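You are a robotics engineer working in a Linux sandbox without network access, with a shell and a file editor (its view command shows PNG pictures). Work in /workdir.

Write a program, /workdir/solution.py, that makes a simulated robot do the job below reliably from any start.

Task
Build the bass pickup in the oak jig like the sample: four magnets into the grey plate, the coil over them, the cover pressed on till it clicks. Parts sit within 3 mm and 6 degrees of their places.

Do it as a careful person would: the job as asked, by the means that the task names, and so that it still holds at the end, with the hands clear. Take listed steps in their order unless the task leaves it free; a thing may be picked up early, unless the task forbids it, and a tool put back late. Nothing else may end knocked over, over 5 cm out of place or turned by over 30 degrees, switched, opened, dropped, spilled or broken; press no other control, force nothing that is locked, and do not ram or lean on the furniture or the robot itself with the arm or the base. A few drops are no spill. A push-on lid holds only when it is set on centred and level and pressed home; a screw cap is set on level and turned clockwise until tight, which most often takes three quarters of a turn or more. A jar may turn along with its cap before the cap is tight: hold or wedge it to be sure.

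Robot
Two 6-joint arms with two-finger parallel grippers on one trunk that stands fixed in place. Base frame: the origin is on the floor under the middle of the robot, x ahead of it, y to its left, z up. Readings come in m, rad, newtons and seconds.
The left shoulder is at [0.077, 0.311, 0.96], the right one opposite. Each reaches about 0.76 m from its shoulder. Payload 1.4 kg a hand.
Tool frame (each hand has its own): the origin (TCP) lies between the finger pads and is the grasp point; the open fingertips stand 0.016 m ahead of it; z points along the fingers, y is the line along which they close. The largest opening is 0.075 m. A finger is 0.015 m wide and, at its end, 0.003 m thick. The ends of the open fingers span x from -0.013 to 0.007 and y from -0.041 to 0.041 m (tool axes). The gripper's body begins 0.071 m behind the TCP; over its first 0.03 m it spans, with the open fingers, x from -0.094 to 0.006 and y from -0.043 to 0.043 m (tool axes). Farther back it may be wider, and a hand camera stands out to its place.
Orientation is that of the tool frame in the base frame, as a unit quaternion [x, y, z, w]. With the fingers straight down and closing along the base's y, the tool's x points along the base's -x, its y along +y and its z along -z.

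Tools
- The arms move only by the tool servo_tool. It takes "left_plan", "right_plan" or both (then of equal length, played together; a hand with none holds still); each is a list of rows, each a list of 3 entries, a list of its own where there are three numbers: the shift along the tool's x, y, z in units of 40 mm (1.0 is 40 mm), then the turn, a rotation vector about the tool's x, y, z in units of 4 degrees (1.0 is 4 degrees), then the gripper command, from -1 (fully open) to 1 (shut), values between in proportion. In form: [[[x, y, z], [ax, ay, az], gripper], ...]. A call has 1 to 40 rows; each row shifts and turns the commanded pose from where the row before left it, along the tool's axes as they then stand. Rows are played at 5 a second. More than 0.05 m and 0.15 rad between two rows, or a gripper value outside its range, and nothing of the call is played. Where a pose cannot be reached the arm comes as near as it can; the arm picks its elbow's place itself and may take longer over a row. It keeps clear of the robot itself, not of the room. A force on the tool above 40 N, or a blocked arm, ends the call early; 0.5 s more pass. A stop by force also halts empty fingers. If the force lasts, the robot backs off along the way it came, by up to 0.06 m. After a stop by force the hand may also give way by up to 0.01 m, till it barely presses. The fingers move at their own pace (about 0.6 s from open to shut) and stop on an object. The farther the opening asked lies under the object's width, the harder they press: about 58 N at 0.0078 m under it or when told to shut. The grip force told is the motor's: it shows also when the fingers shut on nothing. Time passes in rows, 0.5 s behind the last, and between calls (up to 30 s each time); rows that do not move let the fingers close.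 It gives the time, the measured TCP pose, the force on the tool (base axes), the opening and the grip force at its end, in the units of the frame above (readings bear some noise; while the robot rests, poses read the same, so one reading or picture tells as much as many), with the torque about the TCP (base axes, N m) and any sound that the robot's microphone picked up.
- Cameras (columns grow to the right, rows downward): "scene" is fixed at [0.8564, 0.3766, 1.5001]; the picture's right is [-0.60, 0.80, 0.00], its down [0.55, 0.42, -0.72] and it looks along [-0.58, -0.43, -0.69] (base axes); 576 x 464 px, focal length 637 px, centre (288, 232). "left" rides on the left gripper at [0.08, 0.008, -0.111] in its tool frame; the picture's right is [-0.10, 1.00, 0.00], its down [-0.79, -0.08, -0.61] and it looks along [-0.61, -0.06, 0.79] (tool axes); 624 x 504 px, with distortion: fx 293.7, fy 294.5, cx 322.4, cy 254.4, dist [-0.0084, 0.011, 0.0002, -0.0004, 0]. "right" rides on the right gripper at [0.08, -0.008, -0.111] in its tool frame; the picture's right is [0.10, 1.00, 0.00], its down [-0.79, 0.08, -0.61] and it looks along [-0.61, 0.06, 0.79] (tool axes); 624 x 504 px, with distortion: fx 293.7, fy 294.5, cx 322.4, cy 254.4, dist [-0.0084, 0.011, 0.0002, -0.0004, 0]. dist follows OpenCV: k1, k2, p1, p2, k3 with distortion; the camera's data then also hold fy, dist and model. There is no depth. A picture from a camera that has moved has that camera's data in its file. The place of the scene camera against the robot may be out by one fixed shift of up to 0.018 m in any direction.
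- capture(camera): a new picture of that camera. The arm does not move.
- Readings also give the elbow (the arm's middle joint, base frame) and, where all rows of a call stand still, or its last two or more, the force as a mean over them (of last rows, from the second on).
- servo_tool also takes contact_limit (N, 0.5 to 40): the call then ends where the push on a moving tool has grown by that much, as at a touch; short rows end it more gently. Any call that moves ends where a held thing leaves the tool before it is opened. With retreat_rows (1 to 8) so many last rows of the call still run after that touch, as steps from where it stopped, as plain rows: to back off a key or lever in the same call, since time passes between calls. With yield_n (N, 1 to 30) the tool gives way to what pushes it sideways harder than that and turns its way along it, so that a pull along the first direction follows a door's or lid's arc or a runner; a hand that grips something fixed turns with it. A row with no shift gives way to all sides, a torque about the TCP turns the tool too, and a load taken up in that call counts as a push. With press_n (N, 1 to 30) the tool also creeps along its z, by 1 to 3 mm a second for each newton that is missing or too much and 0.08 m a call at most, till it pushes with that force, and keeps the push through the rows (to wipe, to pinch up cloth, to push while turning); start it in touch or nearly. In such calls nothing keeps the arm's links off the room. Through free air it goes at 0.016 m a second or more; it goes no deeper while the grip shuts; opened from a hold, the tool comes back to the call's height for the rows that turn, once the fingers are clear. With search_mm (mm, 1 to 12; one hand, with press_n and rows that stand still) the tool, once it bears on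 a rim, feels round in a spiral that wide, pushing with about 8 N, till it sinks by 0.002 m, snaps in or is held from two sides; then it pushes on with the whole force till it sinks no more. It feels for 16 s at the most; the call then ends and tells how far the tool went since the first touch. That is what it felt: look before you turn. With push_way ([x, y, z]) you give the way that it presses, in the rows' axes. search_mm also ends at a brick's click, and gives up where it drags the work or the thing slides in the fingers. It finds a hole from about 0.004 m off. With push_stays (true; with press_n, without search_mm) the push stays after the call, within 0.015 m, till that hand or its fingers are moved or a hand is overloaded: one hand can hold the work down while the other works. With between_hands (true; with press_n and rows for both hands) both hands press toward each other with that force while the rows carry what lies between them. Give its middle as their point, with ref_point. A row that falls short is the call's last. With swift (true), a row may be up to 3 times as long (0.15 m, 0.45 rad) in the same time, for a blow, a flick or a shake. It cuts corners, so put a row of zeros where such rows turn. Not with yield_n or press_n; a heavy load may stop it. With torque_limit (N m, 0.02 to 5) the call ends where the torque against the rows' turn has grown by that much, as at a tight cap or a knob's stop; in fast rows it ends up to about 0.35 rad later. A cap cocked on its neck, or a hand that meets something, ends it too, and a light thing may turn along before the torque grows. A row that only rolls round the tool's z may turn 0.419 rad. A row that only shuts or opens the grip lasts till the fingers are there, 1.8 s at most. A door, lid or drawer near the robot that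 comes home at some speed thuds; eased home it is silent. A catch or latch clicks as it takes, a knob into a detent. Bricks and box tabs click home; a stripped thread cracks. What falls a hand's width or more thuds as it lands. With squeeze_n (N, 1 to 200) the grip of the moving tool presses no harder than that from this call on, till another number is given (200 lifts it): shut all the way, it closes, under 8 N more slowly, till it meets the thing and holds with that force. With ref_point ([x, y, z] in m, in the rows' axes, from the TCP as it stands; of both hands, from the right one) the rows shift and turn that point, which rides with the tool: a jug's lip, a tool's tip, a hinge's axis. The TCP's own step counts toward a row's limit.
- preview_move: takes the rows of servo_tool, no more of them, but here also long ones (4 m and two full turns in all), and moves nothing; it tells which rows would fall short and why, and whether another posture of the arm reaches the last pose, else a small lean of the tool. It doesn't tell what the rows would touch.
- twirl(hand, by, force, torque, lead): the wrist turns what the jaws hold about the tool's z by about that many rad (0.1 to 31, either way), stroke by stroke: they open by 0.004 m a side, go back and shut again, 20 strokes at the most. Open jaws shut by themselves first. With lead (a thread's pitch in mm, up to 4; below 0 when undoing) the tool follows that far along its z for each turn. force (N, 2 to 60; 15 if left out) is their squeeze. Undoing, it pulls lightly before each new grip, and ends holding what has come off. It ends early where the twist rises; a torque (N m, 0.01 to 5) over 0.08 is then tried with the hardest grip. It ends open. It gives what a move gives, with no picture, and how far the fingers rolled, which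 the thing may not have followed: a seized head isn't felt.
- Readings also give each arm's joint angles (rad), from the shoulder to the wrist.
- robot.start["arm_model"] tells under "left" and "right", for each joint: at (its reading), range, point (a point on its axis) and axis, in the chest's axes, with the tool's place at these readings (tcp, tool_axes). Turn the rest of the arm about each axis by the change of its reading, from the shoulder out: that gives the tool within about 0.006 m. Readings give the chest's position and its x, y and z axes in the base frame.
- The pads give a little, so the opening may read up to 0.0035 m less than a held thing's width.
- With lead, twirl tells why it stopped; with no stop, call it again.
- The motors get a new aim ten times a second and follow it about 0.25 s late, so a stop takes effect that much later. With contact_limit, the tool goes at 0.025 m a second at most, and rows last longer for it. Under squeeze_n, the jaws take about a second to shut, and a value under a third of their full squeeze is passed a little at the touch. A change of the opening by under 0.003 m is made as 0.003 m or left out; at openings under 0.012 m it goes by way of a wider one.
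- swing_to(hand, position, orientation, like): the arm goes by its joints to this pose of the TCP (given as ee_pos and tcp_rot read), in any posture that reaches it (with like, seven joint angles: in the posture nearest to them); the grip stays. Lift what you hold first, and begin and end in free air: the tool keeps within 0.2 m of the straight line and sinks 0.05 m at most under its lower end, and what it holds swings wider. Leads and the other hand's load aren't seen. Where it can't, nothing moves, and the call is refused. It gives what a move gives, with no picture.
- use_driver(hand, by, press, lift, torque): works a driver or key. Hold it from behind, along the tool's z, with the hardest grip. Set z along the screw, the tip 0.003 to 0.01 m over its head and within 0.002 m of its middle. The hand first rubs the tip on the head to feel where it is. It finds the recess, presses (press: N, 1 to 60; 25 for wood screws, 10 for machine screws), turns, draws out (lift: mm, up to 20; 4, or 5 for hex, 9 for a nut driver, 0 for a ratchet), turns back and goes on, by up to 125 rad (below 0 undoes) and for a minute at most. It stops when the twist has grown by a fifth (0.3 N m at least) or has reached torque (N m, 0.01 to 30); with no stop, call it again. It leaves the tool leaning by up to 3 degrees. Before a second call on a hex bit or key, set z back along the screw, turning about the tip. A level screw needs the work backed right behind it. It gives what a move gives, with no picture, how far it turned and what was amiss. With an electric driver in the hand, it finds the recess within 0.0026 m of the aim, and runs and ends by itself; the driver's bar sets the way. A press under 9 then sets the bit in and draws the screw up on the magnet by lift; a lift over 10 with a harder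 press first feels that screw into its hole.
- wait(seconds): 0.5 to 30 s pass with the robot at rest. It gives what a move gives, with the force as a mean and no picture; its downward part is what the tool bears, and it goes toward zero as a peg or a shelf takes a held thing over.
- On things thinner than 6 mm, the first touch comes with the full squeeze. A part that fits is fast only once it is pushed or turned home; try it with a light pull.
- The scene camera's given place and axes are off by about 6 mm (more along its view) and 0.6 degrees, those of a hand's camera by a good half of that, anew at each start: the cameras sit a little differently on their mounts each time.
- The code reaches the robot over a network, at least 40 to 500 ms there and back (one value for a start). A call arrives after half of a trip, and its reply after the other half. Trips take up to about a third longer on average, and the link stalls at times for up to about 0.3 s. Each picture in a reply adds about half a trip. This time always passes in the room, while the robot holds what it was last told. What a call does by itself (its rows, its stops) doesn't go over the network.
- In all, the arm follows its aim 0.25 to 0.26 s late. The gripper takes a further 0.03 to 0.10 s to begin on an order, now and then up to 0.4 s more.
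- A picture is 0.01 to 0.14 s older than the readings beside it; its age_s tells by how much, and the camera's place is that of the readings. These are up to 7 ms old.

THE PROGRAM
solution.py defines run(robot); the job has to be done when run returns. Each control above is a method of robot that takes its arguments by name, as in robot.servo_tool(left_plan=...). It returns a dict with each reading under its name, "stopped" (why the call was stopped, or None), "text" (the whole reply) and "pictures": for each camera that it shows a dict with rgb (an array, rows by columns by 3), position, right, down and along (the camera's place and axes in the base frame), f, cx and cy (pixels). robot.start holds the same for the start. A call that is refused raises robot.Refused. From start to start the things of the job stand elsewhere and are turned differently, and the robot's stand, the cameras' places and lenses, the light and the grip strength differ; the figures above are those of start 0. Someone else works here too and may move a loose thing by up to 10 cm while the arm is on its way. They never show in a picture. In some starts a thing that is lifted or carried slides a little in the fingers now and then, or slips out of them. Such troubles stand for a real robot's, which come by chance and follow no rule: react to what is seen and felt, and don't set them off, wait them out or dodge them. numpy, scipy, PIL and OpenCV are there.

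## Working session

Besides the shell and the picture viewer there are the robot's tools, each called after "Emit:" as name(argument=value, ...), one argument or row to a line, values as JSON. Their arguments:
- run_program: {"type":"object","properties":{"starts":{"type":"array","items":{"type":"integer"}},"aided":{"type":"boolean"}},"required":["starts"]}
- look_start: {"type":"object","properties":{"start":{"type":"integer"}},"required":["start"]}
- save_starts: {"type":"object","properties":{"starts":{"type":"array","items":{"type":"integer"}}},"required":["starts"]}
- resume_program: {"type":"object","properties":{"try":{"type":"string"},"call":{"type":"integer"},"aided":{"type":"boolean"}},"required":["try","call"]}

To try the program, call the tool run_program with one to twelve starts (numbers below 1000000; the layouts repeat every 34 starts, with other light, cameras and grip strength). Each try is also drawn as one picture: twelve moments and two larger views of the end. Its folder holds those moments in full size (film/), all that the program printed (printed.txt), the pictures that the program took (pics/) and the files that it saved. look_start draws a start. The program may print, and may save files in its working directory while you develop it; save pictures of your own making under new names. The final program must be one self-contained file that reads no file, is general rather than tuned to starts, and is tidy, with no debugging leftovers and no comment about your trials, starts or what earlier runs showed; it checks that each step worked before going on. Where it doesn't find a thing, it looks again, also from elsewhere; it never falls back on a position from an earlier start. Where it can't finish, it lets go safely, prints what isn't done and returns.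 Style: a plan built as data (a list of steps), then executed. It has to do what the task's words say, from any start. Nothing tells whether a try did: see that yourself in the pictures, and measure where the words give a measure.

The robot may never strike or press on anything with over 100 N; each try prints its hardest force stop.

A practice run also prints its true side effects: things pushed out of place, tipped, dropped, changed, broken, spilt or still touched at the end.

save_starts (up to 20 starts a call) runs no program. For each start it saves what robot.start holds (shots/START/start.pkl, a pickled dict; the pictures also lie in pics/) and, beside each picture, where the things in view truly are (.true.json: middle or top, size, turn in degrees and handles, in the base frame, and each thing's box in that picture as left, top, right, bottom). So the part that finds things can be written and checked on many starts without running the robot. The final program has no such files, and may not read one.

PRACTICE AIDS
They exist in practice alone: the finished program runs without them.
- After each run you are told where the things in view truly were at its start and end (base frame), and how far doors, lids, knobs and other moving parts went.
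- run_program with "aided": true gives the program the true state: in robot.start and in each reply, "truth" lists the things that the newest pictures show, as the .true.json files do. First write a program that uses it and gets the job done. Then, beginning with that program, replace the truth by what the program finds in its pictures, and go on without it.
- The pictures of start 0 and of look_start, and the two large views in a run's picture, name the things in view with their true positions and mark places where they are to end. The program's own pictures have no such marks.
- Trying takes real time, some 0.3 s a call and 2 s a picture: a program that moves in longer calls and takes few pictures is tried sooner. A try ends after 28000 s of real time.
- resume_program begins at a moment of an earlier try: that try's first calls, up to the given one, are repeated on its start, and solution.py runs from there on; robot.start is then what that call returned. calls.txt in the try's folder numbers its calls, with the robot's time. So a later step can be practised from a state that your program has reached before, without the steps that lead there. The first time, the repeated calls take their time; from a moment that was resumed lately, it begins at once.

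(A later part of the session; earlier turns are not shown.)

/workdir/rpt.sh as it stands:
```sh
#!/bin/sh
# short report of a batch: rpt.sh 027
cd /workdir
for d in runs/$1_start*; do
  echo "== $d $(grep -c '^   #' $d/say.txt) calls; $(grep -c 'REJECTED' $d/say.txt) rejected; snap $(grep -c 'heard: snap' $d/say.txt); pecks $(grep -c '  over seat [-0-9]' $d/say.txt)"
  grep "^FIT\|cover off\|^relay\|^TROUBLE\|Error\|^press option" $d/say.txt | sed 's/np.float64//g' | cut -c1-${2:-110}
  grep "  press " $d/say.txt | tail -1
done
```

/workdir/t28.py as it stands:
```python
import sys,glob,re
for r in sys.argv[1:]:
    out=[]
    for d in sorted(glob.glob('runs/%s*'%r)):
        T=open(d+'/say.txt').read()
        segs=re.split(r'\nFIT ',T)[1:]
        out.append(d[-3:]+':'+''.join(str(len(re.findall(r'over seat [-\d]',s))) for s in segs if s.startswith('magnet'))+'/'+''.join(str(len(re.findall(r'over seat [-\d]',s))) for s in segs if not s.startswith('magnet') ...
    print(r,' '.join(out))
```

Emit:
run_program(
  starts=[308,309,310,311,312,313,314,315],
  aided=true,
)

```text
start 308: the program ran to its end; ended at 719 s after 404 calls; force stops 0; side effects: none; picture: runs/040_start308/film.png
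truly, at the start (base frame, m): copper coil middle [0.556, 0.178, 0.806], turned 14.0 degrees; rod magnet middle [0.484, 0.166, 0.81], turned -90.0 degrees; rod magnet middle [0.422, 0.052, 0.81], turned 74.0 degrees; rod magnet middle [0.396, -0.105, 0.81], turned 89.0 degrees; rod magnet middle [0.419, -0.047, 0.81], turned -42.0 degrees; black pickup cover middle [0.413, 0.147, 0.808], turned 40.0 degrees; mounted sample pickup middle [0.53, -0.15, 0.814], turned -90.0 degrees
truly, at the end (base frame, m): copper coil middle [0.536, 0.0, 0.827], turned -89.0 degrees; rod magnet middle [0.536, -0.028, 0.826], turned -58.0 degrees; rod magnet middle [0.536, 0.029, 0.826], turned 44.0 degrees; rod magnet middle [0.536, -0.009, 0.826], turned 168.0 degrees; rod magnet middle [0.535, 0.01, 0.826], turned 37.0 degrees; black pickup cover middle [0.535, 0.0, 0.829], turned 90.0 degrees
truly, parts that move: ink pad lid turns from 0 (shut) to 115 (open) degrees: -0 at the start, -0 to -0 on the way, -0 at the end
a cover is no longer where it was

start 309: the program ran to its end; ended at 809 s after 489 calls; force stops 0; side effects: none; picture: runs/040_start309/film.png
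truly, at the start (base frame, m): copper coil middle [0.566, 0.171, 0.806], turned 83.0 degrees; rod magnet middle [0.419, 0.13, 0.81], turned -180.0 degrees; rod magnet middle [0.372, 0.097, 0.81], turned 40.0 degrees; rod magnet middle [0.409, -0.002, 0.81], turned 165.0 degrees; rod magnet middle [0.443, -0.241, 0.81], turned -58.0 degrees; black pickup cover middle [0.442, -0.045, 0.808], turned -172.0 degrees; grey bobbin plate middle [0.535, -0.05, 0.817], turned -90.0 degrees; mounted sample pickup middle [0.53, -0.2, 0.814], turned -90.0 degrees; ink pad lid middle [0.635, -0.115, 0.814], turned to -0.0 degrees (shut 0.0, open 115.0); black ink pad middle [0.637, -0.115, 0.806], turned -90.0 degrees
truly, at the end (base frame, m): copper coil middle [0.535, -0.048, 0.827], turned -90.0 degrees; rod magnet middle [0.535, -0.078, 0.826], turned -153.0 degrees; rod magnet middle [0.535, -0.04, 0.826], turned 111.0 degrees; rod magnet middle [0.535, -0.021, 0.826], turned -163.0 degrees; rod magnet middle [0.535, -0.059, 0.826], turned -54.0 degrees; black pickup cover middle [0.535, -0.05, 0.829], turned -90.0 degrees
truly, parts that move: ink pad lid turns from 0 (shut) to 115 (open) degrees: -0 at the start, -0 to -0 on the way, -0 at the end; control plate volume knob turns from 0 (shut) to 300 (open) degrees: 0 at the start, 0 to 0 on the way, 0 at the end; control plate tone knob turns from 0 (shut) to 300 (open) degrees: 0 at the start, 0 to 0 on the way, 0 at the end
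the coil is no longer where it was

start 310: the program ran to its end; ended at 579 s after 347 calls; force stops 0; side effects: none; picture: runs/040_start310/film.png
truly, at the start (base frame, m): copper coil middle [0.458, 0.086, 0.806], turned 154.0 degrees; rod magnet middle [0.313, 0.065, 0.81], turned -119.0 degrees; rod magnet middle [0.373, -0.177, 0.81], turned 71.0 degrees; rod magnet middle [0.496, -0.029, 0.81], turned -16.0 degrees; rod magnet middle [0.363, -0.123, 0.81], turned 26.0 degrees; black pickup cover middle [0.342, -0.019, 0.808], turned 86.0 degrees; mounted sample pickup middle [0.43, -0.2, 0.814], turned -90.0 degrees; grey bobbin plate middle [0.435, -0.05, 0.817], turned -90.0 degrees; ink pad lid middle [0.535, -0.115, 0.814], turned to -0.0 degrees (shut 0.0, open 115.0); black ink pad middle [0.537, -0.115, 0.806], turned -90.0 degrees; rubber stamp middle [0.55, -0.01, 0.839], turned -90.0 degrees; mahogany offcut middle [0.63, -0.24, 0.822], turned -90.0 degrees; maple finish sample middle [0.62, 0.17, 0.806], turned -86.0 degrees; white index card middle [0.58, 0.31, 0.8], turned -90.0 degrees
truly, at the end (base frame, m): copper coil middle [0.436, -0.05, 0.827], turned 91.0 degrees; rod magnet middle [0.436, -0.059, 0.826], turned -157.0 degrees; rod magnet middle [0.436, -0.04, 0.826], turned -120.0 degrees; rod magnet middle [0.436, -0.078, 0.826], turned -7.0 degrees; rod magnet middle [0.435, -0.021, 0.826], turned -134.0 degrees; black pickup cover middle [0.435, -0.05, 0.829], turned 90.0 degrees; mounted sample pickup middle [0.43, -0.2, 0.814], turned -90.0 degrees; white index card middle [0.58, 0.31, 0.8], turned -90.0 degrees
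truly, parts that move: ink pad lid turns from 0 (shut) to 115 (open) degrees: -0 at the start, -0 to -0 on the way, -0 at the end; control plate volume knob turns from 0 (shut) to 300 (open) degrees: 0 at the start, 0 to 0 on the way, 0 at the end

start 311: the program ran to its end; ended at 565 s after 326 calls; force stops 0; side effects: none; picture: runs/040_start311/film.png
truly, at the start (base frame, m): copper coil middle [0.404, -0.144, 0.806], turned 63.0 degrees; rod magnet middle [0.466, -0.205, 0.81], turned -117.0 degrees; rod magnet middle [0.372, -0.03, 0.81], turned 150.0 degrees; rod magnet middle [0.581, 0.008, 0.81], turned 66.0 degrees; rod magnet middle [0.421, -0.066, 0.81], turned 115.0 degrees; black pickup cover middle [0.521, -0.045, 0.808], turned -163.0 degrees; grey bobbin plate middle [0.535, -0.15, 0.817], turned -90.0 degrees; mounted sample pickup middle [0.53, -0.3, 0.814], turned -90.0 degrees; ink pad lid middle [0.635, -0.215, 0.814], turned to -0.0 degrees (shut 0.0, open 115.0); black ink pad middle [0.637, -0.215, 0.806], turned -90.0 degrees; rubber stamp middle [0.65, -0.11, 0.839], turned -90.0 degrees; white index card middle [0.68, 0.21, 0.8], turned -90.0 degrees
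truly, at the end (base frame, m): rod magnet middle [0.535, -0.121, 0.826], turned -118.0 degrees; rod magnet middle [0.535, -0.14, 0.826], turned -73.0 degrees; rod magnet middle [0.535, -0.178, 0.826], turned 129.0 degrees; rod magnet middle [0.535, -0.159, 0.826], turned 79.0 degrees; black pickup cover middle [0.535, -0.15, 0.829], turned -89.0 degrees; mounted sample pickup middle [0.53, -0.3, 0.814], turned -90.0 degrees
truly, parts that move: ink pad lid turns from 0 (shut) to 115 (open) degrees: -0 at the start, -0 to -0 on the way, -0 at the end

start 312: the program ran to its end; ended at 738 s after 359 calls; force stops 0; side effects: none; picture: runs/040_start312/film.png
truly, at the start (base frame, m): copper coil middle [0.436, 0.044, 0.806], turned -115.0 degrees; rod magnet middle [0.503, 0.139, 0.81], turned -90.0 degrees; rod magnet middle [0.459, 0.137, 0.81], turned -77.0 degrees; rod magnet middle [0.423, -0.065, 0.81], turned -14.0 degrees; rod magnet middle [0.435, -0.131, 0.81], turned 8.0 degrees; black pickup cover middle [0.442, 0.256, 0.808], turned -123.0 degrees; mounted sample pickup middle [0.53, -0.1, 0.814], turned -90.0 degrees; grey bobbin plate middle [0.535, 0.05, 0.817], turned -90.0 degrees; ink pad lid middle [0.635, -0.015, 0.814], turned to -0.0 degrees (shut 0.0, open 115.0); black ink pad middle [0.637, -0.015, 0.806], turned -90.0 degrees
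truly, at the end (base frame, m): copper coil middle [0.536, 0.048, 0.827], turned 89.0 degrees; rod magnet middle [0.535, 0.021, 0.826], turned -42.0 degrees; rod magnet middle [0.536, 0.059, 0.826], turned -67.0 degrees; rod magnet middle [0.535, 0.04, 0.826], turned 14.0 degrees; rod magnet middle [0.536, 0.077, 0.826], turned -23.0 degrees; black pickup cover middle [0.536, 0.049, 0.829], turned 89.0 degrees
truly, parts that move: ink pad lid turns from 0 (shut) to 115 (open) degrees: -0 at the start, -0 to -0 on the way, -0 at the end
a coil is no longer where it was

start 313: the program ran to its end; ended at 988 s after 669 calls; force stops 0; side effects: none; picture: runs/040_start313/film.png
truly, at the start (base frame, m): copper coil middle [0.383, -0.115, 0.806], turned -2.0 degrees; rod magnet middle [0.398, -0.072, 0.81], turned 60.0 degrees; rod magnet middle [0.478, -0.05, 0.81], turned 156.0 degrees; rod magnet middle [0.436, -0.072, 0.81], turned -112.0 degrees; rod magnet middle [0.365, 0.028, 0.81], turned 86.0 degrees; black pickup cover middle [0.498, 0.144, 0.808], turned 174.0 degrees; mounted sample pickup middle [0.53, -0.2, 0.814], turned -90.0 degrees; grey bobbin plate middle [0.535, -0.05, 0.817], turned -90.0 degrees; ink pad lid middle [0.635, -0.115, 0.814], turned to -0.0 degrees (shut 0.0, open 115.0); black ink pad middle [0.637, -0.115, 0.806], turned -90.0 degrees; rubber stamp middle [0.65, -0.01, 0.839], turned -90.0 degrees
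truly, at the end (base frame, m): copper coil middle [0.535, -0.048, 0.827], turned 90.0 degrees; rod magnet middle [0.535, -0.04, 0.826], turned -143.0 degrees; rod magnet middle [0.535, -0.021, 0.826], turned -169.0 degrees; rod magnet middle [0.535, -0.059, 0.826], turned -26.0 degrees; rod magnet middle [0.535, -0.078, 0.826], turned -156.0 degrees; black pickup cover middle [0.535, -0.05, 0.829], turned 90.0 degrees
truly, parts that move: ink pad lid turns from 0 (shut) to 115 (open) degrees: -0 at the start, -0 to -0 on the way, -0 at the end
the coil is not in the fingers
the cover does not go in

start 314: the program ran to its end; ended at 650 s after 377 calls; force stops 0; side effects: none; picture: runs/040_start314/film.png
truly, at the start (base frame, m): copper coil middle [0.498, 0.141, 0.806], turned 48.0 degrees; rod magnet middle [0.524, 0.043, 0.81], turned -168.0 degrees; rod magnet middle [0.397, 0.037, 0.81], turned -35.0 degrees; rod magnet middle [0.509, 0.206, 0.81], turned 53.0 degrees; rod magnet middle [0.401, 0.108, 0.81], turned 170.0 degrees; black pickup cover middle [0.408, -0.064, 0.808], turned 63.0 degrees; grey bobbin plate middle [0.535, -0.05, 0.817], turned -90.0 degrees; mounted sample pickup middle [0.53, -0.2, 0.814], turned -90.0 degrees; ink pad lid middle [0.635, -0.115, 0.814], turned to -0.0 degrees (shut 0.0, open 115.0); black ink pad middle [0.637, -0.115, 0.806], turned -90.0 degrees; rubber stamp middle [0.65, -0.01, 0.839], turned -90.0 degrees
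truly, at the end (base frame, m): rod magnet middle [0.535, -0.021, 0.826], turned 152.0 degrees; rod magnet middle [0.535, -0.04, 0.826], turned 84.0 degrees; rod magnet middle [0.536, -0.078, 0.826], turned -27.0 degrees; rod magnet middle [0.535, -0.059, 0.826], turned 137.0 degrees; black pickup cover middle [0.535, -0.05, 0.829], turned 90.0 degrees
truly, parts that move: ink pad lid turns from 0 (shut) to 115 (open) degrees: -0 at the start, -0 to -0 on the way, -0 at the end

start 315: the program ran to its end; ended at 1158 s after 598 calls; force stops 0; side effects: none; picture: runs/040_start315/film.png
truly, at the start (base frame, m): copper coil middle [0.543, 0.237, 0.806], turned -154.0 degrees; rod magnet middle [0.404, -0.062, 0.81], turned 158.0 degrees; rod magnet middle [0.464, -0.081, 0.81], turned -164.0 degrees; rod magnet middle [0.588, 0.142, 0.81], turned 65.0 degrees; rod magnet middle [0.466, 0.174, 0.81], turned -27.0 degrees; black pickup cover middle [0.423, 0.06, 0.808], turned 60.0 degrees; mounted sample pickup middle [0.53, -0.1, 0.814], turned -90.0 degrees; mahogany offcut middle [0.73, -0.14, 0.822], turned -90.0 degrees; ink pad lid middle [0.635, -0.015, 0.814], turned to -0.0 degrees (shut 0.0, open 115.0); black ink pad middle [0.637, -0.015, 0.806], turned -90.0 degrees; grey bobbin plate middle [0.535, 0.05, 0.817], turned -90.0 degrees
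truly, at the end (base frame, m): copper coil middle [0.536, 0.048, 0.827], turned 90.0 degrees; rod magnet middle [0.536, 0.059, 0.826], turned -110.0 degrees; rod magnet middle [0.536, 0.04, 0.826], turned -87.0 degrees; rod magnet middle [0.536, 0.021, 0.826], turned -18.0 degrees; rod magnet middle [0.536, 0.077, 0.826], turned -45.0 degrees; black pickup cover middle [0.535, 0.05, 0.829], turned -90.0 degrees
truly, parts that move: ink pad lid turns from 0 (shut) to 115 (open) degrees: -0 at the start, -0 to -0 on the way, -0 at the end; control plate volume knob turns from 0 (shut) to 300 (open) degrees: 0 at the start, 0 to 0 on the way, 0 at the end
the magnet does not go in
```

```bash
cd /workdir && ./rpt.sh 040 100 2>&1 | head -80; python3 t28.py 040 2>&1 | tail -30; wc -l src/*.py
```

```text
== runs/040_start308 404 calls; 0 rejected; snap 1; pecks 9
FIT magnet 3 left cost 0.35 -0.12 -0.10 lean -30 yaws 0 -31 tilt 0 0 0.0235 0.0235
FIT magnet 2 right cost 0.88 -0.12 -0.07 lean -40 yaws 0 79 tilt 0 0 0.0235 0.0235
FIT magnet 1 right cost 0.66 -0.12 -0.08 lean -40 yaws 0 79 tilt 0 0 0.0235 0.0235
FIT magnet 0 right cost 1.20 0.66 -0.09 lean -40 yaws 50 79 tilt 0 0 0.0235 0.0235
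FIT coil coil left cost 1.40 -0.06 0.41 lean -40 yaws 13 -91 tilt 0 4 0.039 0.039
TROUBLE a cover is no longer where it was
FIT coil coil left cost 1.34 -0.06 0.42 lean -40 yaws 13 -91 tilt 0 4 0.039 0.039
FIT cover cover right cost 1.21 -0.12 0.27 lean -40 yaws 38 89 tilt 0 -4 0.045 0.045
  cover off 0.5475236856197021
press option right 1.45 300.0 -28.0 0.2 0.034999999999999996 [-0.01  0.91  0.48  0.36 -0.01  0.  ] 0
press option left 1.55 210.0 -32.0 0.2 0.019 [ 0.01  0.92  0.49  0.44  0.18 -0.03] 0.196689177500895
  press 23 [-2.24, -1.18, 22.79] [-1.96  0.9  -6.68]
== runs/040_start309 489 calls; 0 rejected; snap 1; pecks 12
FIT magnet 3 right cost 0.35 -0.12 -0.09 lean -30 yaws 0 29 tilt 0 0 0.0235 0.0235
FIT magnet 2 right cost 0.52 -0.12 -0.06 lean -35 yaws 10 79 tilt 0 0 0.0235 0.0235
FIT magnet 1 right cost 0.39 -0.11 0.34 lean 30 yaws -90 -91 tilt 0 0 0.0235 0.0235
FIT magnet 0 right cost 0.46 -0.09 -0.01 lean -30 yaws 50 79 tilt 0 0 0.0235 0.0235
relay 1.8704768866826276 1.2945795165069822 left 0.025 lean 5 [ 0.   0.  -3.5] -7.974031306759855 [0
FIT coil coil right cost 0.78 -0.03 0.47 lean 30 yaws -60 -90 tilt 0 0 0.039 0.039
TROUBLE the coil is no longer where it was
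FIT coil coil right cost 2.12 1.54 0.72 lean 20 yaws -59 -90 tilt 8 0 0.039 0.039
FIT cover cover right cost 0.84 -0.12 0.10 lean -40 yaws 7 90 tilt 0 0 0.045 0.045
  cover off 0.8442182679304528
press option right 1.18 300.0 -24.0 0.2 0.034999999999999996 [-0.02  0.87  0.45  0.11  0.01 -0.  ] 0
press option left 2.09 270.0 -40.0 0.2 0.034999999999999996 [ 0.03  0.96  0.52  0.69 -0.33  0.04] 0.
  press 23 [-6.27, -3.35, 21.49] [ 0.74  0.96 -6.07]
== runs/040_start310 347 calls; 0 rejected; snap 1; pecks 8
FIT magnet 3 right cost -0.17 -0.12 -0.09 lean 10 yaws 100 -60 tilt 0 0 0.0235 0.0235
FIT magnet 2 right cost -0.09 -0.12 -0.04 lean 20 yaws 110 -80 tilt 0 0 0.0235 0.0235
FIT magnet 1 right cost -0.13 -0.11 -0.06 lean 15 yaws -40 -80 tilt 0 0 0.0235 0.0235
FIT magnet 0 right cost -0.02 -0.05 0.01 lean 15 yaws -80 -70 tilt 0 0 0.0235 0.0235
FIT coil coil left cost 0.38 -0.07 -0.07 lean -20 yaws -26 -90 tilt 0 0 0.039 0.039
FIT cover cover right cost 0.08 -0.12 -0.07 lean 0 yaws 86 90 tilt 0 0 0.045 0.045
  cover off 0.49000879031805233
press option right 0.73 300.0 -16.0 0.1 0.034999999999999996 [ 0.02  0.72  0.39 -0.05 -0.    0.  ] 0
press option left 0.94 180.0 -20.0 0.1 0.013000000000000001 [-0.02  0.83  0.43  0.02  0.07 -0.02] 0.
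  press 23 [0.38, -0.62, 23.03] [ 1.21 -0.02 -6.21]
== runs/040_start311 326 calls; 0 rejected; snap 1; pecks 7
FIT magnet 3 right cost -0.14 -0.12 -0.06 lean 10 yaws -80 -82 tilt 0 0 0.0235 0.0235
FIT magnet 2 right cost -0.15 -0.12 -0.07 lean 10 yaws 130 -92 tilt 0 0 0.0235 0.0235
FIT magnet 1 right cost -0.15 -0.11 -0.07 lean 10 yaws -60 -92 tilt 0 0 0.0235 0.0235
FIT magnet 0 right cost 0.53 -0.07 -0.09 lean -35 yaws 30 88 tilt 0 0 0.0235 0.0235
FIT coil coil right cost -0.11 -0.07 -0.07 lean 5 yaws 62 -91 tilt 0 0 0.039 0.039
FIT cover cover right cost 0.16 -0.09 -0.07 lean -20 yaws 15 89 tilt 0 0 0.045 0.045
  cover off 0.5886447641694305
press option right 0.87 285.0 -16.0 0.1 0.037 [ 0.03  0.8   0.42 -0.05 -0.    0.  ] 0.43223780237960
  press 23 [1.0, -0.37, 22.83] [ 1.49 -0.56 -7.15]
== runs/040_start312 359 calls; 0 rejected; snap 1; pecks 10
FIT magnet 0 left cost 0.36 -0.12 -0.09 lean -30 yaws -80 -31 tilt 0 0 0.0235 0.0235
FIT magnet 1 left cost 0.34 -0.10 0.28 lean 30 yaws 80 89 tilt 0 0 0.0235 0.0235
TROUBLE a coil is no longer where it was
FIT magnet 1 left cost 0.47 -0.03 0.27 lean 30 yaws 70 89 tilt 0 0 0.0235 0.0235
FIT magnet 2 left cost 0.11 -0.10 0.05 lean 30 yaws 80 89 tilt 0 0 0.0235 0.0235
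FIT magnet 3 left cost 0.54 -0.10 -0.06 lean -35 yaws -50 -81 tilt 0 0 0.0235 0.0235
FIT coil coil left cost 0.18 -0.07 0.10 lean 30 yaws -139 88 tilt 0 0 0.039 0.039
FIT cover cover left cost 0.17 -0.06 0.08 lean 30 yaws -124 88 tilt 0 0 0.045 0.045
  cover off 0.5024893551105133
press option right 1.95 285.0 -36.0 0.2 0.037 [-0.01  0.95  0.52  0.74 -0.17  0.03] 0.24046371778814
press option left 1.27 270.0 -28.0 0.2 0.034999999999999996 [-0.02  0.88  0.47  0.25 -0.13  0.03] 0.
  press 20 [-0.03, -1.06, 20.18] [-0.24  1.32 -4.13]
== runs/040_start313 669 calls; 0 rejected; snap 1; pecks 21
FIT magnet 3 left cost 0.38 -0.12 -0.07 lean -30 yaws -60 -40 tilt 0 0 0.0235 0.0235
FIT magnet 2 right cost 0.37 -0.11 0.32 lean 30 yaws 130 -81 tilt 0 0 0.0235 0.0235
FIT magnet 1 right cost 0.47 -0.12 0.02 lean -30 yaws -0 79 tilt 0 0 0.0235 0.0235
FIT magnet 0 right cost 0.26 -0.10 0.20 lean 30 yaws 150 -91 tilt 0 0 0.0235 0.0235
FIT coil coil right cost 0.56 -0.06 -0.06 lean -35 yaws -3 89 tilt 0 0 0.039 0.039
TROUBLE the coil is not in the fingers
FIT coil coil right cost 0.90 -0.06 -0.07 lean -35 yaws 5 89 tilt 0 0 0.039 0.039
FIT cover cover left cost 1.95 -0.12 1.01 lean -40 yaws -7 -90 tilt 0 4 0.045 0.045
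TROUBLE the cover does not go in
FIT cover cover right cost 0.91 -0.08 -0.08 lean -40 yaws 120 89 tilt 0 0 0.045 0.045
  cover off 0.6455957352906786
press option right 1.11 270.0 -24.0 0.2 0.034999999999999996 [-0.02  0.85  0.42 -0.01 -0.09  0.03] 0
press option left 1.88 239.99999999999997 -32.0 0.2 0.034999999999999996 [ 0.03  0.95  0.51  0.61 -0
  press 23 [-7.36, -3.51, 21.41] [ 2.48  0.12 -6.21]
== runs/040_start314 377 calls; 0 rejected; snap 1; pecks 10
FIT magnet 3 left cost 0.36 -0.12 -0.08 lean -30 yaws 0 -39 tilt 0 0 0.0235 0.0235
FIT magnet 2 right cost 0.64 -0.10 0.38 lean 30 yaws 150 -89 tilt 0 0 0.0235 0.0235
FIT magnet 1 right cost 0.20 -0.07 0.12 lean 30 yaws -60 -89 tilt 0 0 0.0235 0.0235
040 308:1121/022 309:3311/022 310:1111/31 311:1121/11 312:10122/31 313:1251/01101 314:1221/31 315:110221/21
  148 src/a_geom.py
  258 src/b_vision.py
  173 src/c_world.py
  168 src/d_arm.py
  175 src/e_bench.py
  709 src/f_job.py
 1631 total
```

```bash
cd /workdir && cat src/a_geom.py src/d_arm.py
```

```text
"""Builds the bass pickup in its jig: four magnets into the plate, the coil over them, the cover on top.

The arms read their own pose only roughly, so every picture of a hand camera is used twice: to place
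the parts and to refine a model of that arm's errors.  Lengths are in metres, angles in radians, poses
are 4 x 4 matrices, and small motions are (turn, shift) six-vectors.
"""
import functools
import itertools
from collections import Counter
from dataclasses import dataclass, replace
from typing import Callable

import cv2
import numpy as np
from scipy.spatial.transform import Rotation

MM = 0.001
DEG = np.pi / 180
HANDS = ("right", "left")
TABLE = 0.800               # height of the bench top
PLATE = TABLE + 21 * MM     # height of the grey plate's face
PITCH = 19 * MM             # from hole to hole
HOLES = (np.arange(4) - 1.5) * PITCH
HOLE_DEPTH = 5 * MM
PROUD = 1.5 * MM            # how far the cover stands above its seat till it is pressed home
WIDE = 75 * MM              # largest opening of the fingers
RETRIES = 4                 # how often a step that failed is tried again


class Trouble(Exception):
    """A step did not work out."""


# ---------------------------------------------------------------- geometry

def pose(shift=(0, 0, 0), turn=(0, 0, 0)):
    shift, turn = np.broadcast_arrays(np.asarray(shift, float), np.asarray(turn, float))
    out = np.zeros(shift.shape[:-1] + (4, 4))
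    out[..., :3, :3] = Rotation.from_rotvec(turn.reshape(-1, 3).copy()).as_matrix().reshape(turn.shape + (3,))
    out[..., :3, 3] = shift
    out[..., 3, 3] = 1
    return out


def motion(six):
    return pose(six[..., 3:], six[..., :3])


def as_six(frame):
    turn = Rotation.from_matrix(frame[..., :3, :3].reshape(-1, 3, 3)).as_rotvec()
    return np.concatenate([turn.reshape(frame.shape[:-2] + (3,)), frame[..., :3, 3]], -1)


def inverse(frame):
    return np.linalg.inv(frame)


def apply(frame, points):
    return points @ np.swapaxes(frame[..., :3, :3], -1, -2) + frame[..., None, :3, 3]


def skew(vector):
    return np.cross(np.eye(3), vector[..., None, :])


def adjoint(frame):
    """Carries a small motion from the axes of a frame into those of its parent."""
    out = np.zeros(frame.shape[:-2] + (6, 6))
    out[..., :3, :3] = out[..., 3:, 3:] = frame[..., :3, :3]
    out[..., 3:, :3] = skew(frame[..., :3, 3]) @ frame[..., :3, :3]
    return out


def level(place, yaw=0.0):
    return pose(place, np.multiply.outer(yaw, (0, 0, 1)))


def raised(frame, height):
    return pose(np.multiply.outer(height, (0, 0, 1))) @ frame


def yaw_of(frame):
    return np.arctan2(frame[..., 1, 0], frame[..., 0, 0])


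def pointing_down(lean=0.0, tilt=0.0):
    """Tool axes over a level thing: leaning about the closing line (camera on top), tilted across it."""
    return (pose(turn=np.multiply.outer(tilt, (1, 0, 0))) @ np.diag([-1.0, 1, -1, 1])
            @ pose(turn=np.multiply.outer(lean, (0, 1, 0))))


class Chain:
    """The nominal kinematics of one arm."""

    USED = [0, 1, 3, 4, 5, 6]

    def __init__(self, model, origin):
        self.zero = np.array(model["at"])[self.USED]
        self.low, self.high = np.array(model["range"])[self.USED].T
        axes = np.array(model["axis"])[self.USED]
        axes /= np.linalg.norm(axes, axis=1, keepdims=True)
        self.points = np.array(model["point"])[self.USED] + origin
        self.screws = np.c_[axes, np.cross(self.points, axes)]
        self.spins = np.zeros((6, 4, 4))
        self.spins[:, :3, :3], self.spins[:, :3, 3] = skew(axes), self.screws[:, 3:]
        self.tool = pose(np.array(model["tcp"]) + origin,
                         Rotation.from_matrix(np.array(model["tool_axes"]).T).as_rotvec())

    def links(self, joints):
        """How each link has moved from where the model gives it."""
        angle = (joints - self.zero)[..., None, None]
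        own = np.eye(4) + np.sin(angle) * self.spins + (1 - np.cos(angle)) * (self.spins @ self.spins)
        return np.stack(list(itertools.accumulate(np.moveaxis(own, -3, 0), np.matmul)), -3)

    def forward(self, joints):
        return self.links(joints)[..., -1, :, :] @ self.tool

    def jacobian(self, joints):
        """The tool's pose, and its motion in its own axes for a turn of each joint."""
        links = self.links(joints)
        tool = links[..., -1, :, :] @ self.tool
        columns = adjoint(inverse(tool)[..., None, :, :] @ links) @ self.screws[..., None]
        return tool, np.swapaxes(columns[..., 0], -1, -2)

    def solve(self, target, joints=None):
        """Joint angles for a pose, elbow up; NaN where it is out of reach."""
        if joints is None:
            wrist = apply(target, np.array([[-0.043, 0, -0.13]]))[..., 0, :2] - self.points[0, :2]
            bearing = np.arctan2(wrist[..., 1], wrist[..., 0])
            roll = (bearing - np.arctan2(-target[..., 0, 1], target[..., 1, 1]) + np.pi) % (2 * np.pi) - np.pi
            sense = np.sign(self.screws[0, 2])      # the arms mirror each other
            joints = np.stack(np.broadcast_arrays(sense * bearing, 0.8, 1.5, 0.9, np.pi / 2, sense * roll), -1)
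        for _ in range(25):
            tool, slope = self.jacobian(joints)
            miss = as_six(inverse(tool) @ target)
            if np.abs(miss).max() < 1e-6:
                break
            back = np.swapaxes(slope, -1, -2)
            step = np.linalg.solve(back @ slope + 1e-6 * np.eye(6), back @ miss[..., None])[..., 0]
            joints = joints + step / np.maximum(1, np.abs(step).max(-1, keepdims=True) / 0.4)
        return np.where(np.abs(miss).max(-1, keepdims=True) < 1e-4, joints, np.nan)

    def room(self, joints, elbow=0.62):
        """How far the worst joint is from its end; a nearly straight elbow counts as an end."""
        low = np.maximum(self.low, [-9, -9, elbow, -9, 0.5, -9])
        high = np.minimum(self.high, [9, 9, 9, 9, 2.64, 9])
        return np.nan_to_num(np.minimum(joints - low, high - joints).min(-1), nan=-1.0)


# ---------------------------------------------------------------- one arm with its camera

class Arm:
    """Moves one arm through true poses, allowing for its calibration and for the friction in its joints."""

    FRICTION = np.array([4, 18, 12, 13, 10, 6]) * 1e-3     # how far a joint trails its command
    STIFFNESS = np.array([80, 80, 80, 10, 10, 10])         # newton metres for each radian that it trails
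    LIFTING = np.array([0, 1, 1, 1, 0, 0], bool)           # the joints that move the tool up and down
    MOST_GIVE = np.array([1, 1, 1, 1, 2, 2]) * 0.18        # trailing by more counts as being blocked

    def __init__(self, robot, hand):
        self.robot, self.hand = robot, hand
        self.chain = Chain(robot.start["arm_model"][hand], np.array(robot.start["chest position"]))
        self.heard = ""             # all sounds so far
        self.load = None
        self.take(robot.start)
        told = pose(robot.start[hand + "_ee_pos"], Rotation.from_quat(robot.start[hand + "_tcp_rot"]).as_rotvec())
        self.told_mount = inverse(told) @ Picture(robot.start["pictures"][hand]).told
        self.calibration = Calibration(self.chain, self.told_mount)
        self.aim = self.chain.solve(told, self.joints)      # the joint angles last commanded
        self.lead = np.outer((-0.8, 0.8), self.FRICTION)    # command minus outcome, turning back and forth
        self.grip = WIDE
        self.way = np.ones(6)       # which way each joint turned in the last descent
        self.finger_sightings = []

    def take(self, reply):
        self.reply = reply
        self.heard += str(reply.get("heard", ""))
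        self.joints = np.array(reply[self.hand + "_joint angles"])[Chain.USED]
        self.opening = reply[self.hand + "_opening"]
        self.stray = np.zeros(6)
        if self.load and abs(self.opening - self.load.hold.width) > 4 * MM:
            name, self.load = self.load.shape.name, None
            self.relax()
            raise Trouble(f"the {name} is not in the fingers")
        return reply

    @property
    def pull(self):
        return np.clip((self.joints - self.aim) / self.FRICTION * 2, -1, 1)

    @property
    def tool(self):
        return self.calibration.tool(self.joints, self.pull) @ motion(self.stray)

    def row(self, six):
        return [(six[3:] / 0.04).tolist(), (six[:3] / (4 * DEG)).tolist(), float(1 - 2 * self.grip / WIDE)]

    def play(self, path=(), grip=None, rest=0, pace=1.0, **options):
        """Commands these joint angles in turn, then rests for some rows."""
        self.grip = self.grip if grip is None else grip
        stations = [self.aim]
        for goal in np.clip(np.reshape(path, (-1, 6)), self.chain.low + 0.005, self.chain.high - 0.005):
            start = stations[-1]
            poses = self.chain.forward(np.linspace(start, goal, 9))
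            steps = as_six(inverse(poses[:-1]) @ poses[1:]) * 8
            size = max(np.linalg.norm(steps[:, :3], axis=1).max() / 0.12, np.linalg.norm(steps[:, 3:], axis=1).max() / 0.035)
            stations += list(np.linspace(start, goal, int(size / pace) + 2)[1:])
        poses = self.chain.forward(np.array(stations + stations[-1:] * rest))
        rows = [self.row(six) for six in as_six(inverse(poses[:-1]) @ poses[1:])]
        for first in range(0, len(rows), 40):
            reply = self.take(self.robot.servo_tool(**{self.hand + "_plan": rows[first:first + 40]}, **options))
            if reply["stopped"] or any("out of reach" in key for key in reply):
                self.relax()
                raise Trouble(f"the {self.hand} arm was stopped on its way")
        self.aim = stations[-1]

    def swing(self, joints):
        """Commands joint angles outright, which also ends any doubt about what was last commanded."""
        target = self.chain.forward(joints)
        self.take(self.robot.swing_to(hand=self.hand, position=target[:3, 3].tolist(),
                                      orientation=Rotation.from_matrix(target[:3, :3]).as_quat().tolist(),
                                      like=np.insert(joints, 2, 0).tolist()))
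        self.aim = joints

    def along(self, tools):
        path = self.calibration.joints(tools)
        if not np.isfinite(path).all():
            raise Trouble(f"the {self.hand} arm cannot reach that far")
        return path

    def leads(self, way):
        return np.where(way > 0, self.lead[1], self.lead[0])

    def descend(self, target, up):
        """Comes straight down onto a pose, against the direction up, with every joint already pulling its way."""
        path = self.along(pose(np.linspace(20 * MM * up, 0, 5)) @ target)
        self.way = np.where(path[-1] >= path[0], 1, -1)
        slack = np.clip(0.012 - np.abs(path[-1] - path[0]), 0.003, 0.006)
        self.play([path[0] + self.leads(-self.way) - self.way * slack], rest=1)
        self.play(path + self.leads(self.way), rest=2)

    def sink(self, depth, lag=3 * MM):
        """Creeps on downward after a descent, till something holds the tool back by that lag."""
        ease = np.where(self.LIFTING, np.inf, 0.55 * self.FRICTION)     # or the other joints would creep too
        start, aim = self.calibration.tool(self.joints), np.clip(self.aim, self.joints - ease, self.joints + ease)
        depths = np.linspace(0, depth, int(1.5 * depth / lag) + 2)
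        path = self.along(raised(start, -depths))
        for joints, depth in zip(path[1:], depths[1:]):
            self.play([aim + joints - path[0]], rest=1)
            say('    sink %.1f lag %.1f' % (depth * 1000, (self.calibration.tool(self.joints)[2, 3] - start[2, 3] + depth) * 1000))  # DEV
            if self.calibration.tool(self.joints)[2, 3] - (start[2, 3] - depth) > lag:
                return

    def learn(self, target, share):
        """Notes by how much the joints have missed the target of the last descent."""
        goal, reached = self.along(np.array([target, self.tool]))
        self.lead[(self.way > 0).astype(int), np.arange(6)] += share * np.clip(goal - reached, -0.03, 0.03)
        self.lead = np.clip(self.lead, -0.02 - self.FRICTION, 0.02 + self.FRICTION)

    def rise(self, height):
        """Goes straight up by that much, or as far as the arm reaches."""
        path = self.calibration.joints(raised(self.tool, np.linspace(0, height, 6)), self.joints)
        path = path[np.logical_and.accumulate(self.chain.room(path, 0.5) > min(0, self.chain.room(self.joints, 0.5) - 0.01))]
        if len(path) > 1:
            way = np.clip((path[-1] - path[0]) / 0.015, -1, 1)
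            self.play(path + np.abs(way) * self.leads(way), rest=1)

    def relax(self):
        """Stops pushing on whatever the hand touches."""
        self.swing(self.joints)

    def give(self, joints, point, force):
        """By how much the joints trail their commands under a push at a point of the tool, both in its axes."""
        wrench = np.concatenate([np.cross(point, force), force], -1)
        return (wrench[..., None, :] @ self.chain.jacobian(joints)[1])[..., 0, :] / self.STIFFNESS

    def press(self, point, force):
        """Pushes with this force, in the axes of the bench, at a point of the tool that is in touch already."""
        goal = self.joints + self.give(self.joints, point, force @ self.tool[:3, :3])
        self.play(np.linspace(self.aim, goal, 5)[1:], rest=3)

    def look(self, loose=1.0):
        picture = Picture(self.robot.capture(camera=self.hand)["pictures"][self.hand])
        self.block(picture)
        return View(picture, self.calibration, self.joints, self.pull, loose)

    def block(self, picture):
        finger = np.vstack([FINGER, FINGER_ROOT]) + [0, self.opening / 2, 0]
        seen = inverse(self.calibration.mount)
        picture.blocked = picture.hidden([apply(seen, finger[part] * [1, side, 1]) for side in (1, -1)
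                                          for part in ([0, 1, 3, 4, 5], [1, 2, 5, 6, 7, 8, 9])], 3)
        picture.blocked[PALM_ROW:] = 1

    def find_fingers(self, picture):
        """Refines where the camera sits from the outline of the fingers in its picture."""
        shape, told = fingers(self.opening), inverse(self.told_mount)
        picture.blocked[:] = 0
        mask = picture.hidden([])
        frame = inverse(self.calibration.mount)
        if not self.finger_sightings:
            pixels, across, _, _ = picture.outline(shape, told, mask)
            side, depth = np.arange(-10, 10.1, 0.5) * MM, np.arange(-12, 12.1, 3) * MM
            tries = pose(list(itertools.product(side, side, depth))) @ told
            pixels = picture.project(apply(tries, shape.points))
            shade = np.log(picture.channels[..., BLUE] + 20)
            rise = picture.sample(shade, pixels + 1.5 * across) - picture.sample(shade, pixels - 1.5 * across)
            frame = tries[np.tanh(rise / 0.2).mean(1).argmax()]
        doubt = np.array([0.005] * 3 + [3 * MM] * 3)
        sighting = picture.fit(shape, frame, doubt, mask, faint=2.5)
        if sighting.found > shape.proof:
            self.finger_sightings.append(sighting)
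            slopes = [np.diag(1 / doubt)] + [s.slope for s in self.finger_sightings]
            goals = [np.zeros(6)] + [s.slope @ as_six(inverse(told) @ s.pose) - s.misfit for s in self.finger_sightings]
            self.calibration.mount = inverse(told @ motion(np.linalg.lstsq(np.vstack(slopes), np.concatenate(goals), rcond=None)[0]))
        self.block(picture)
```

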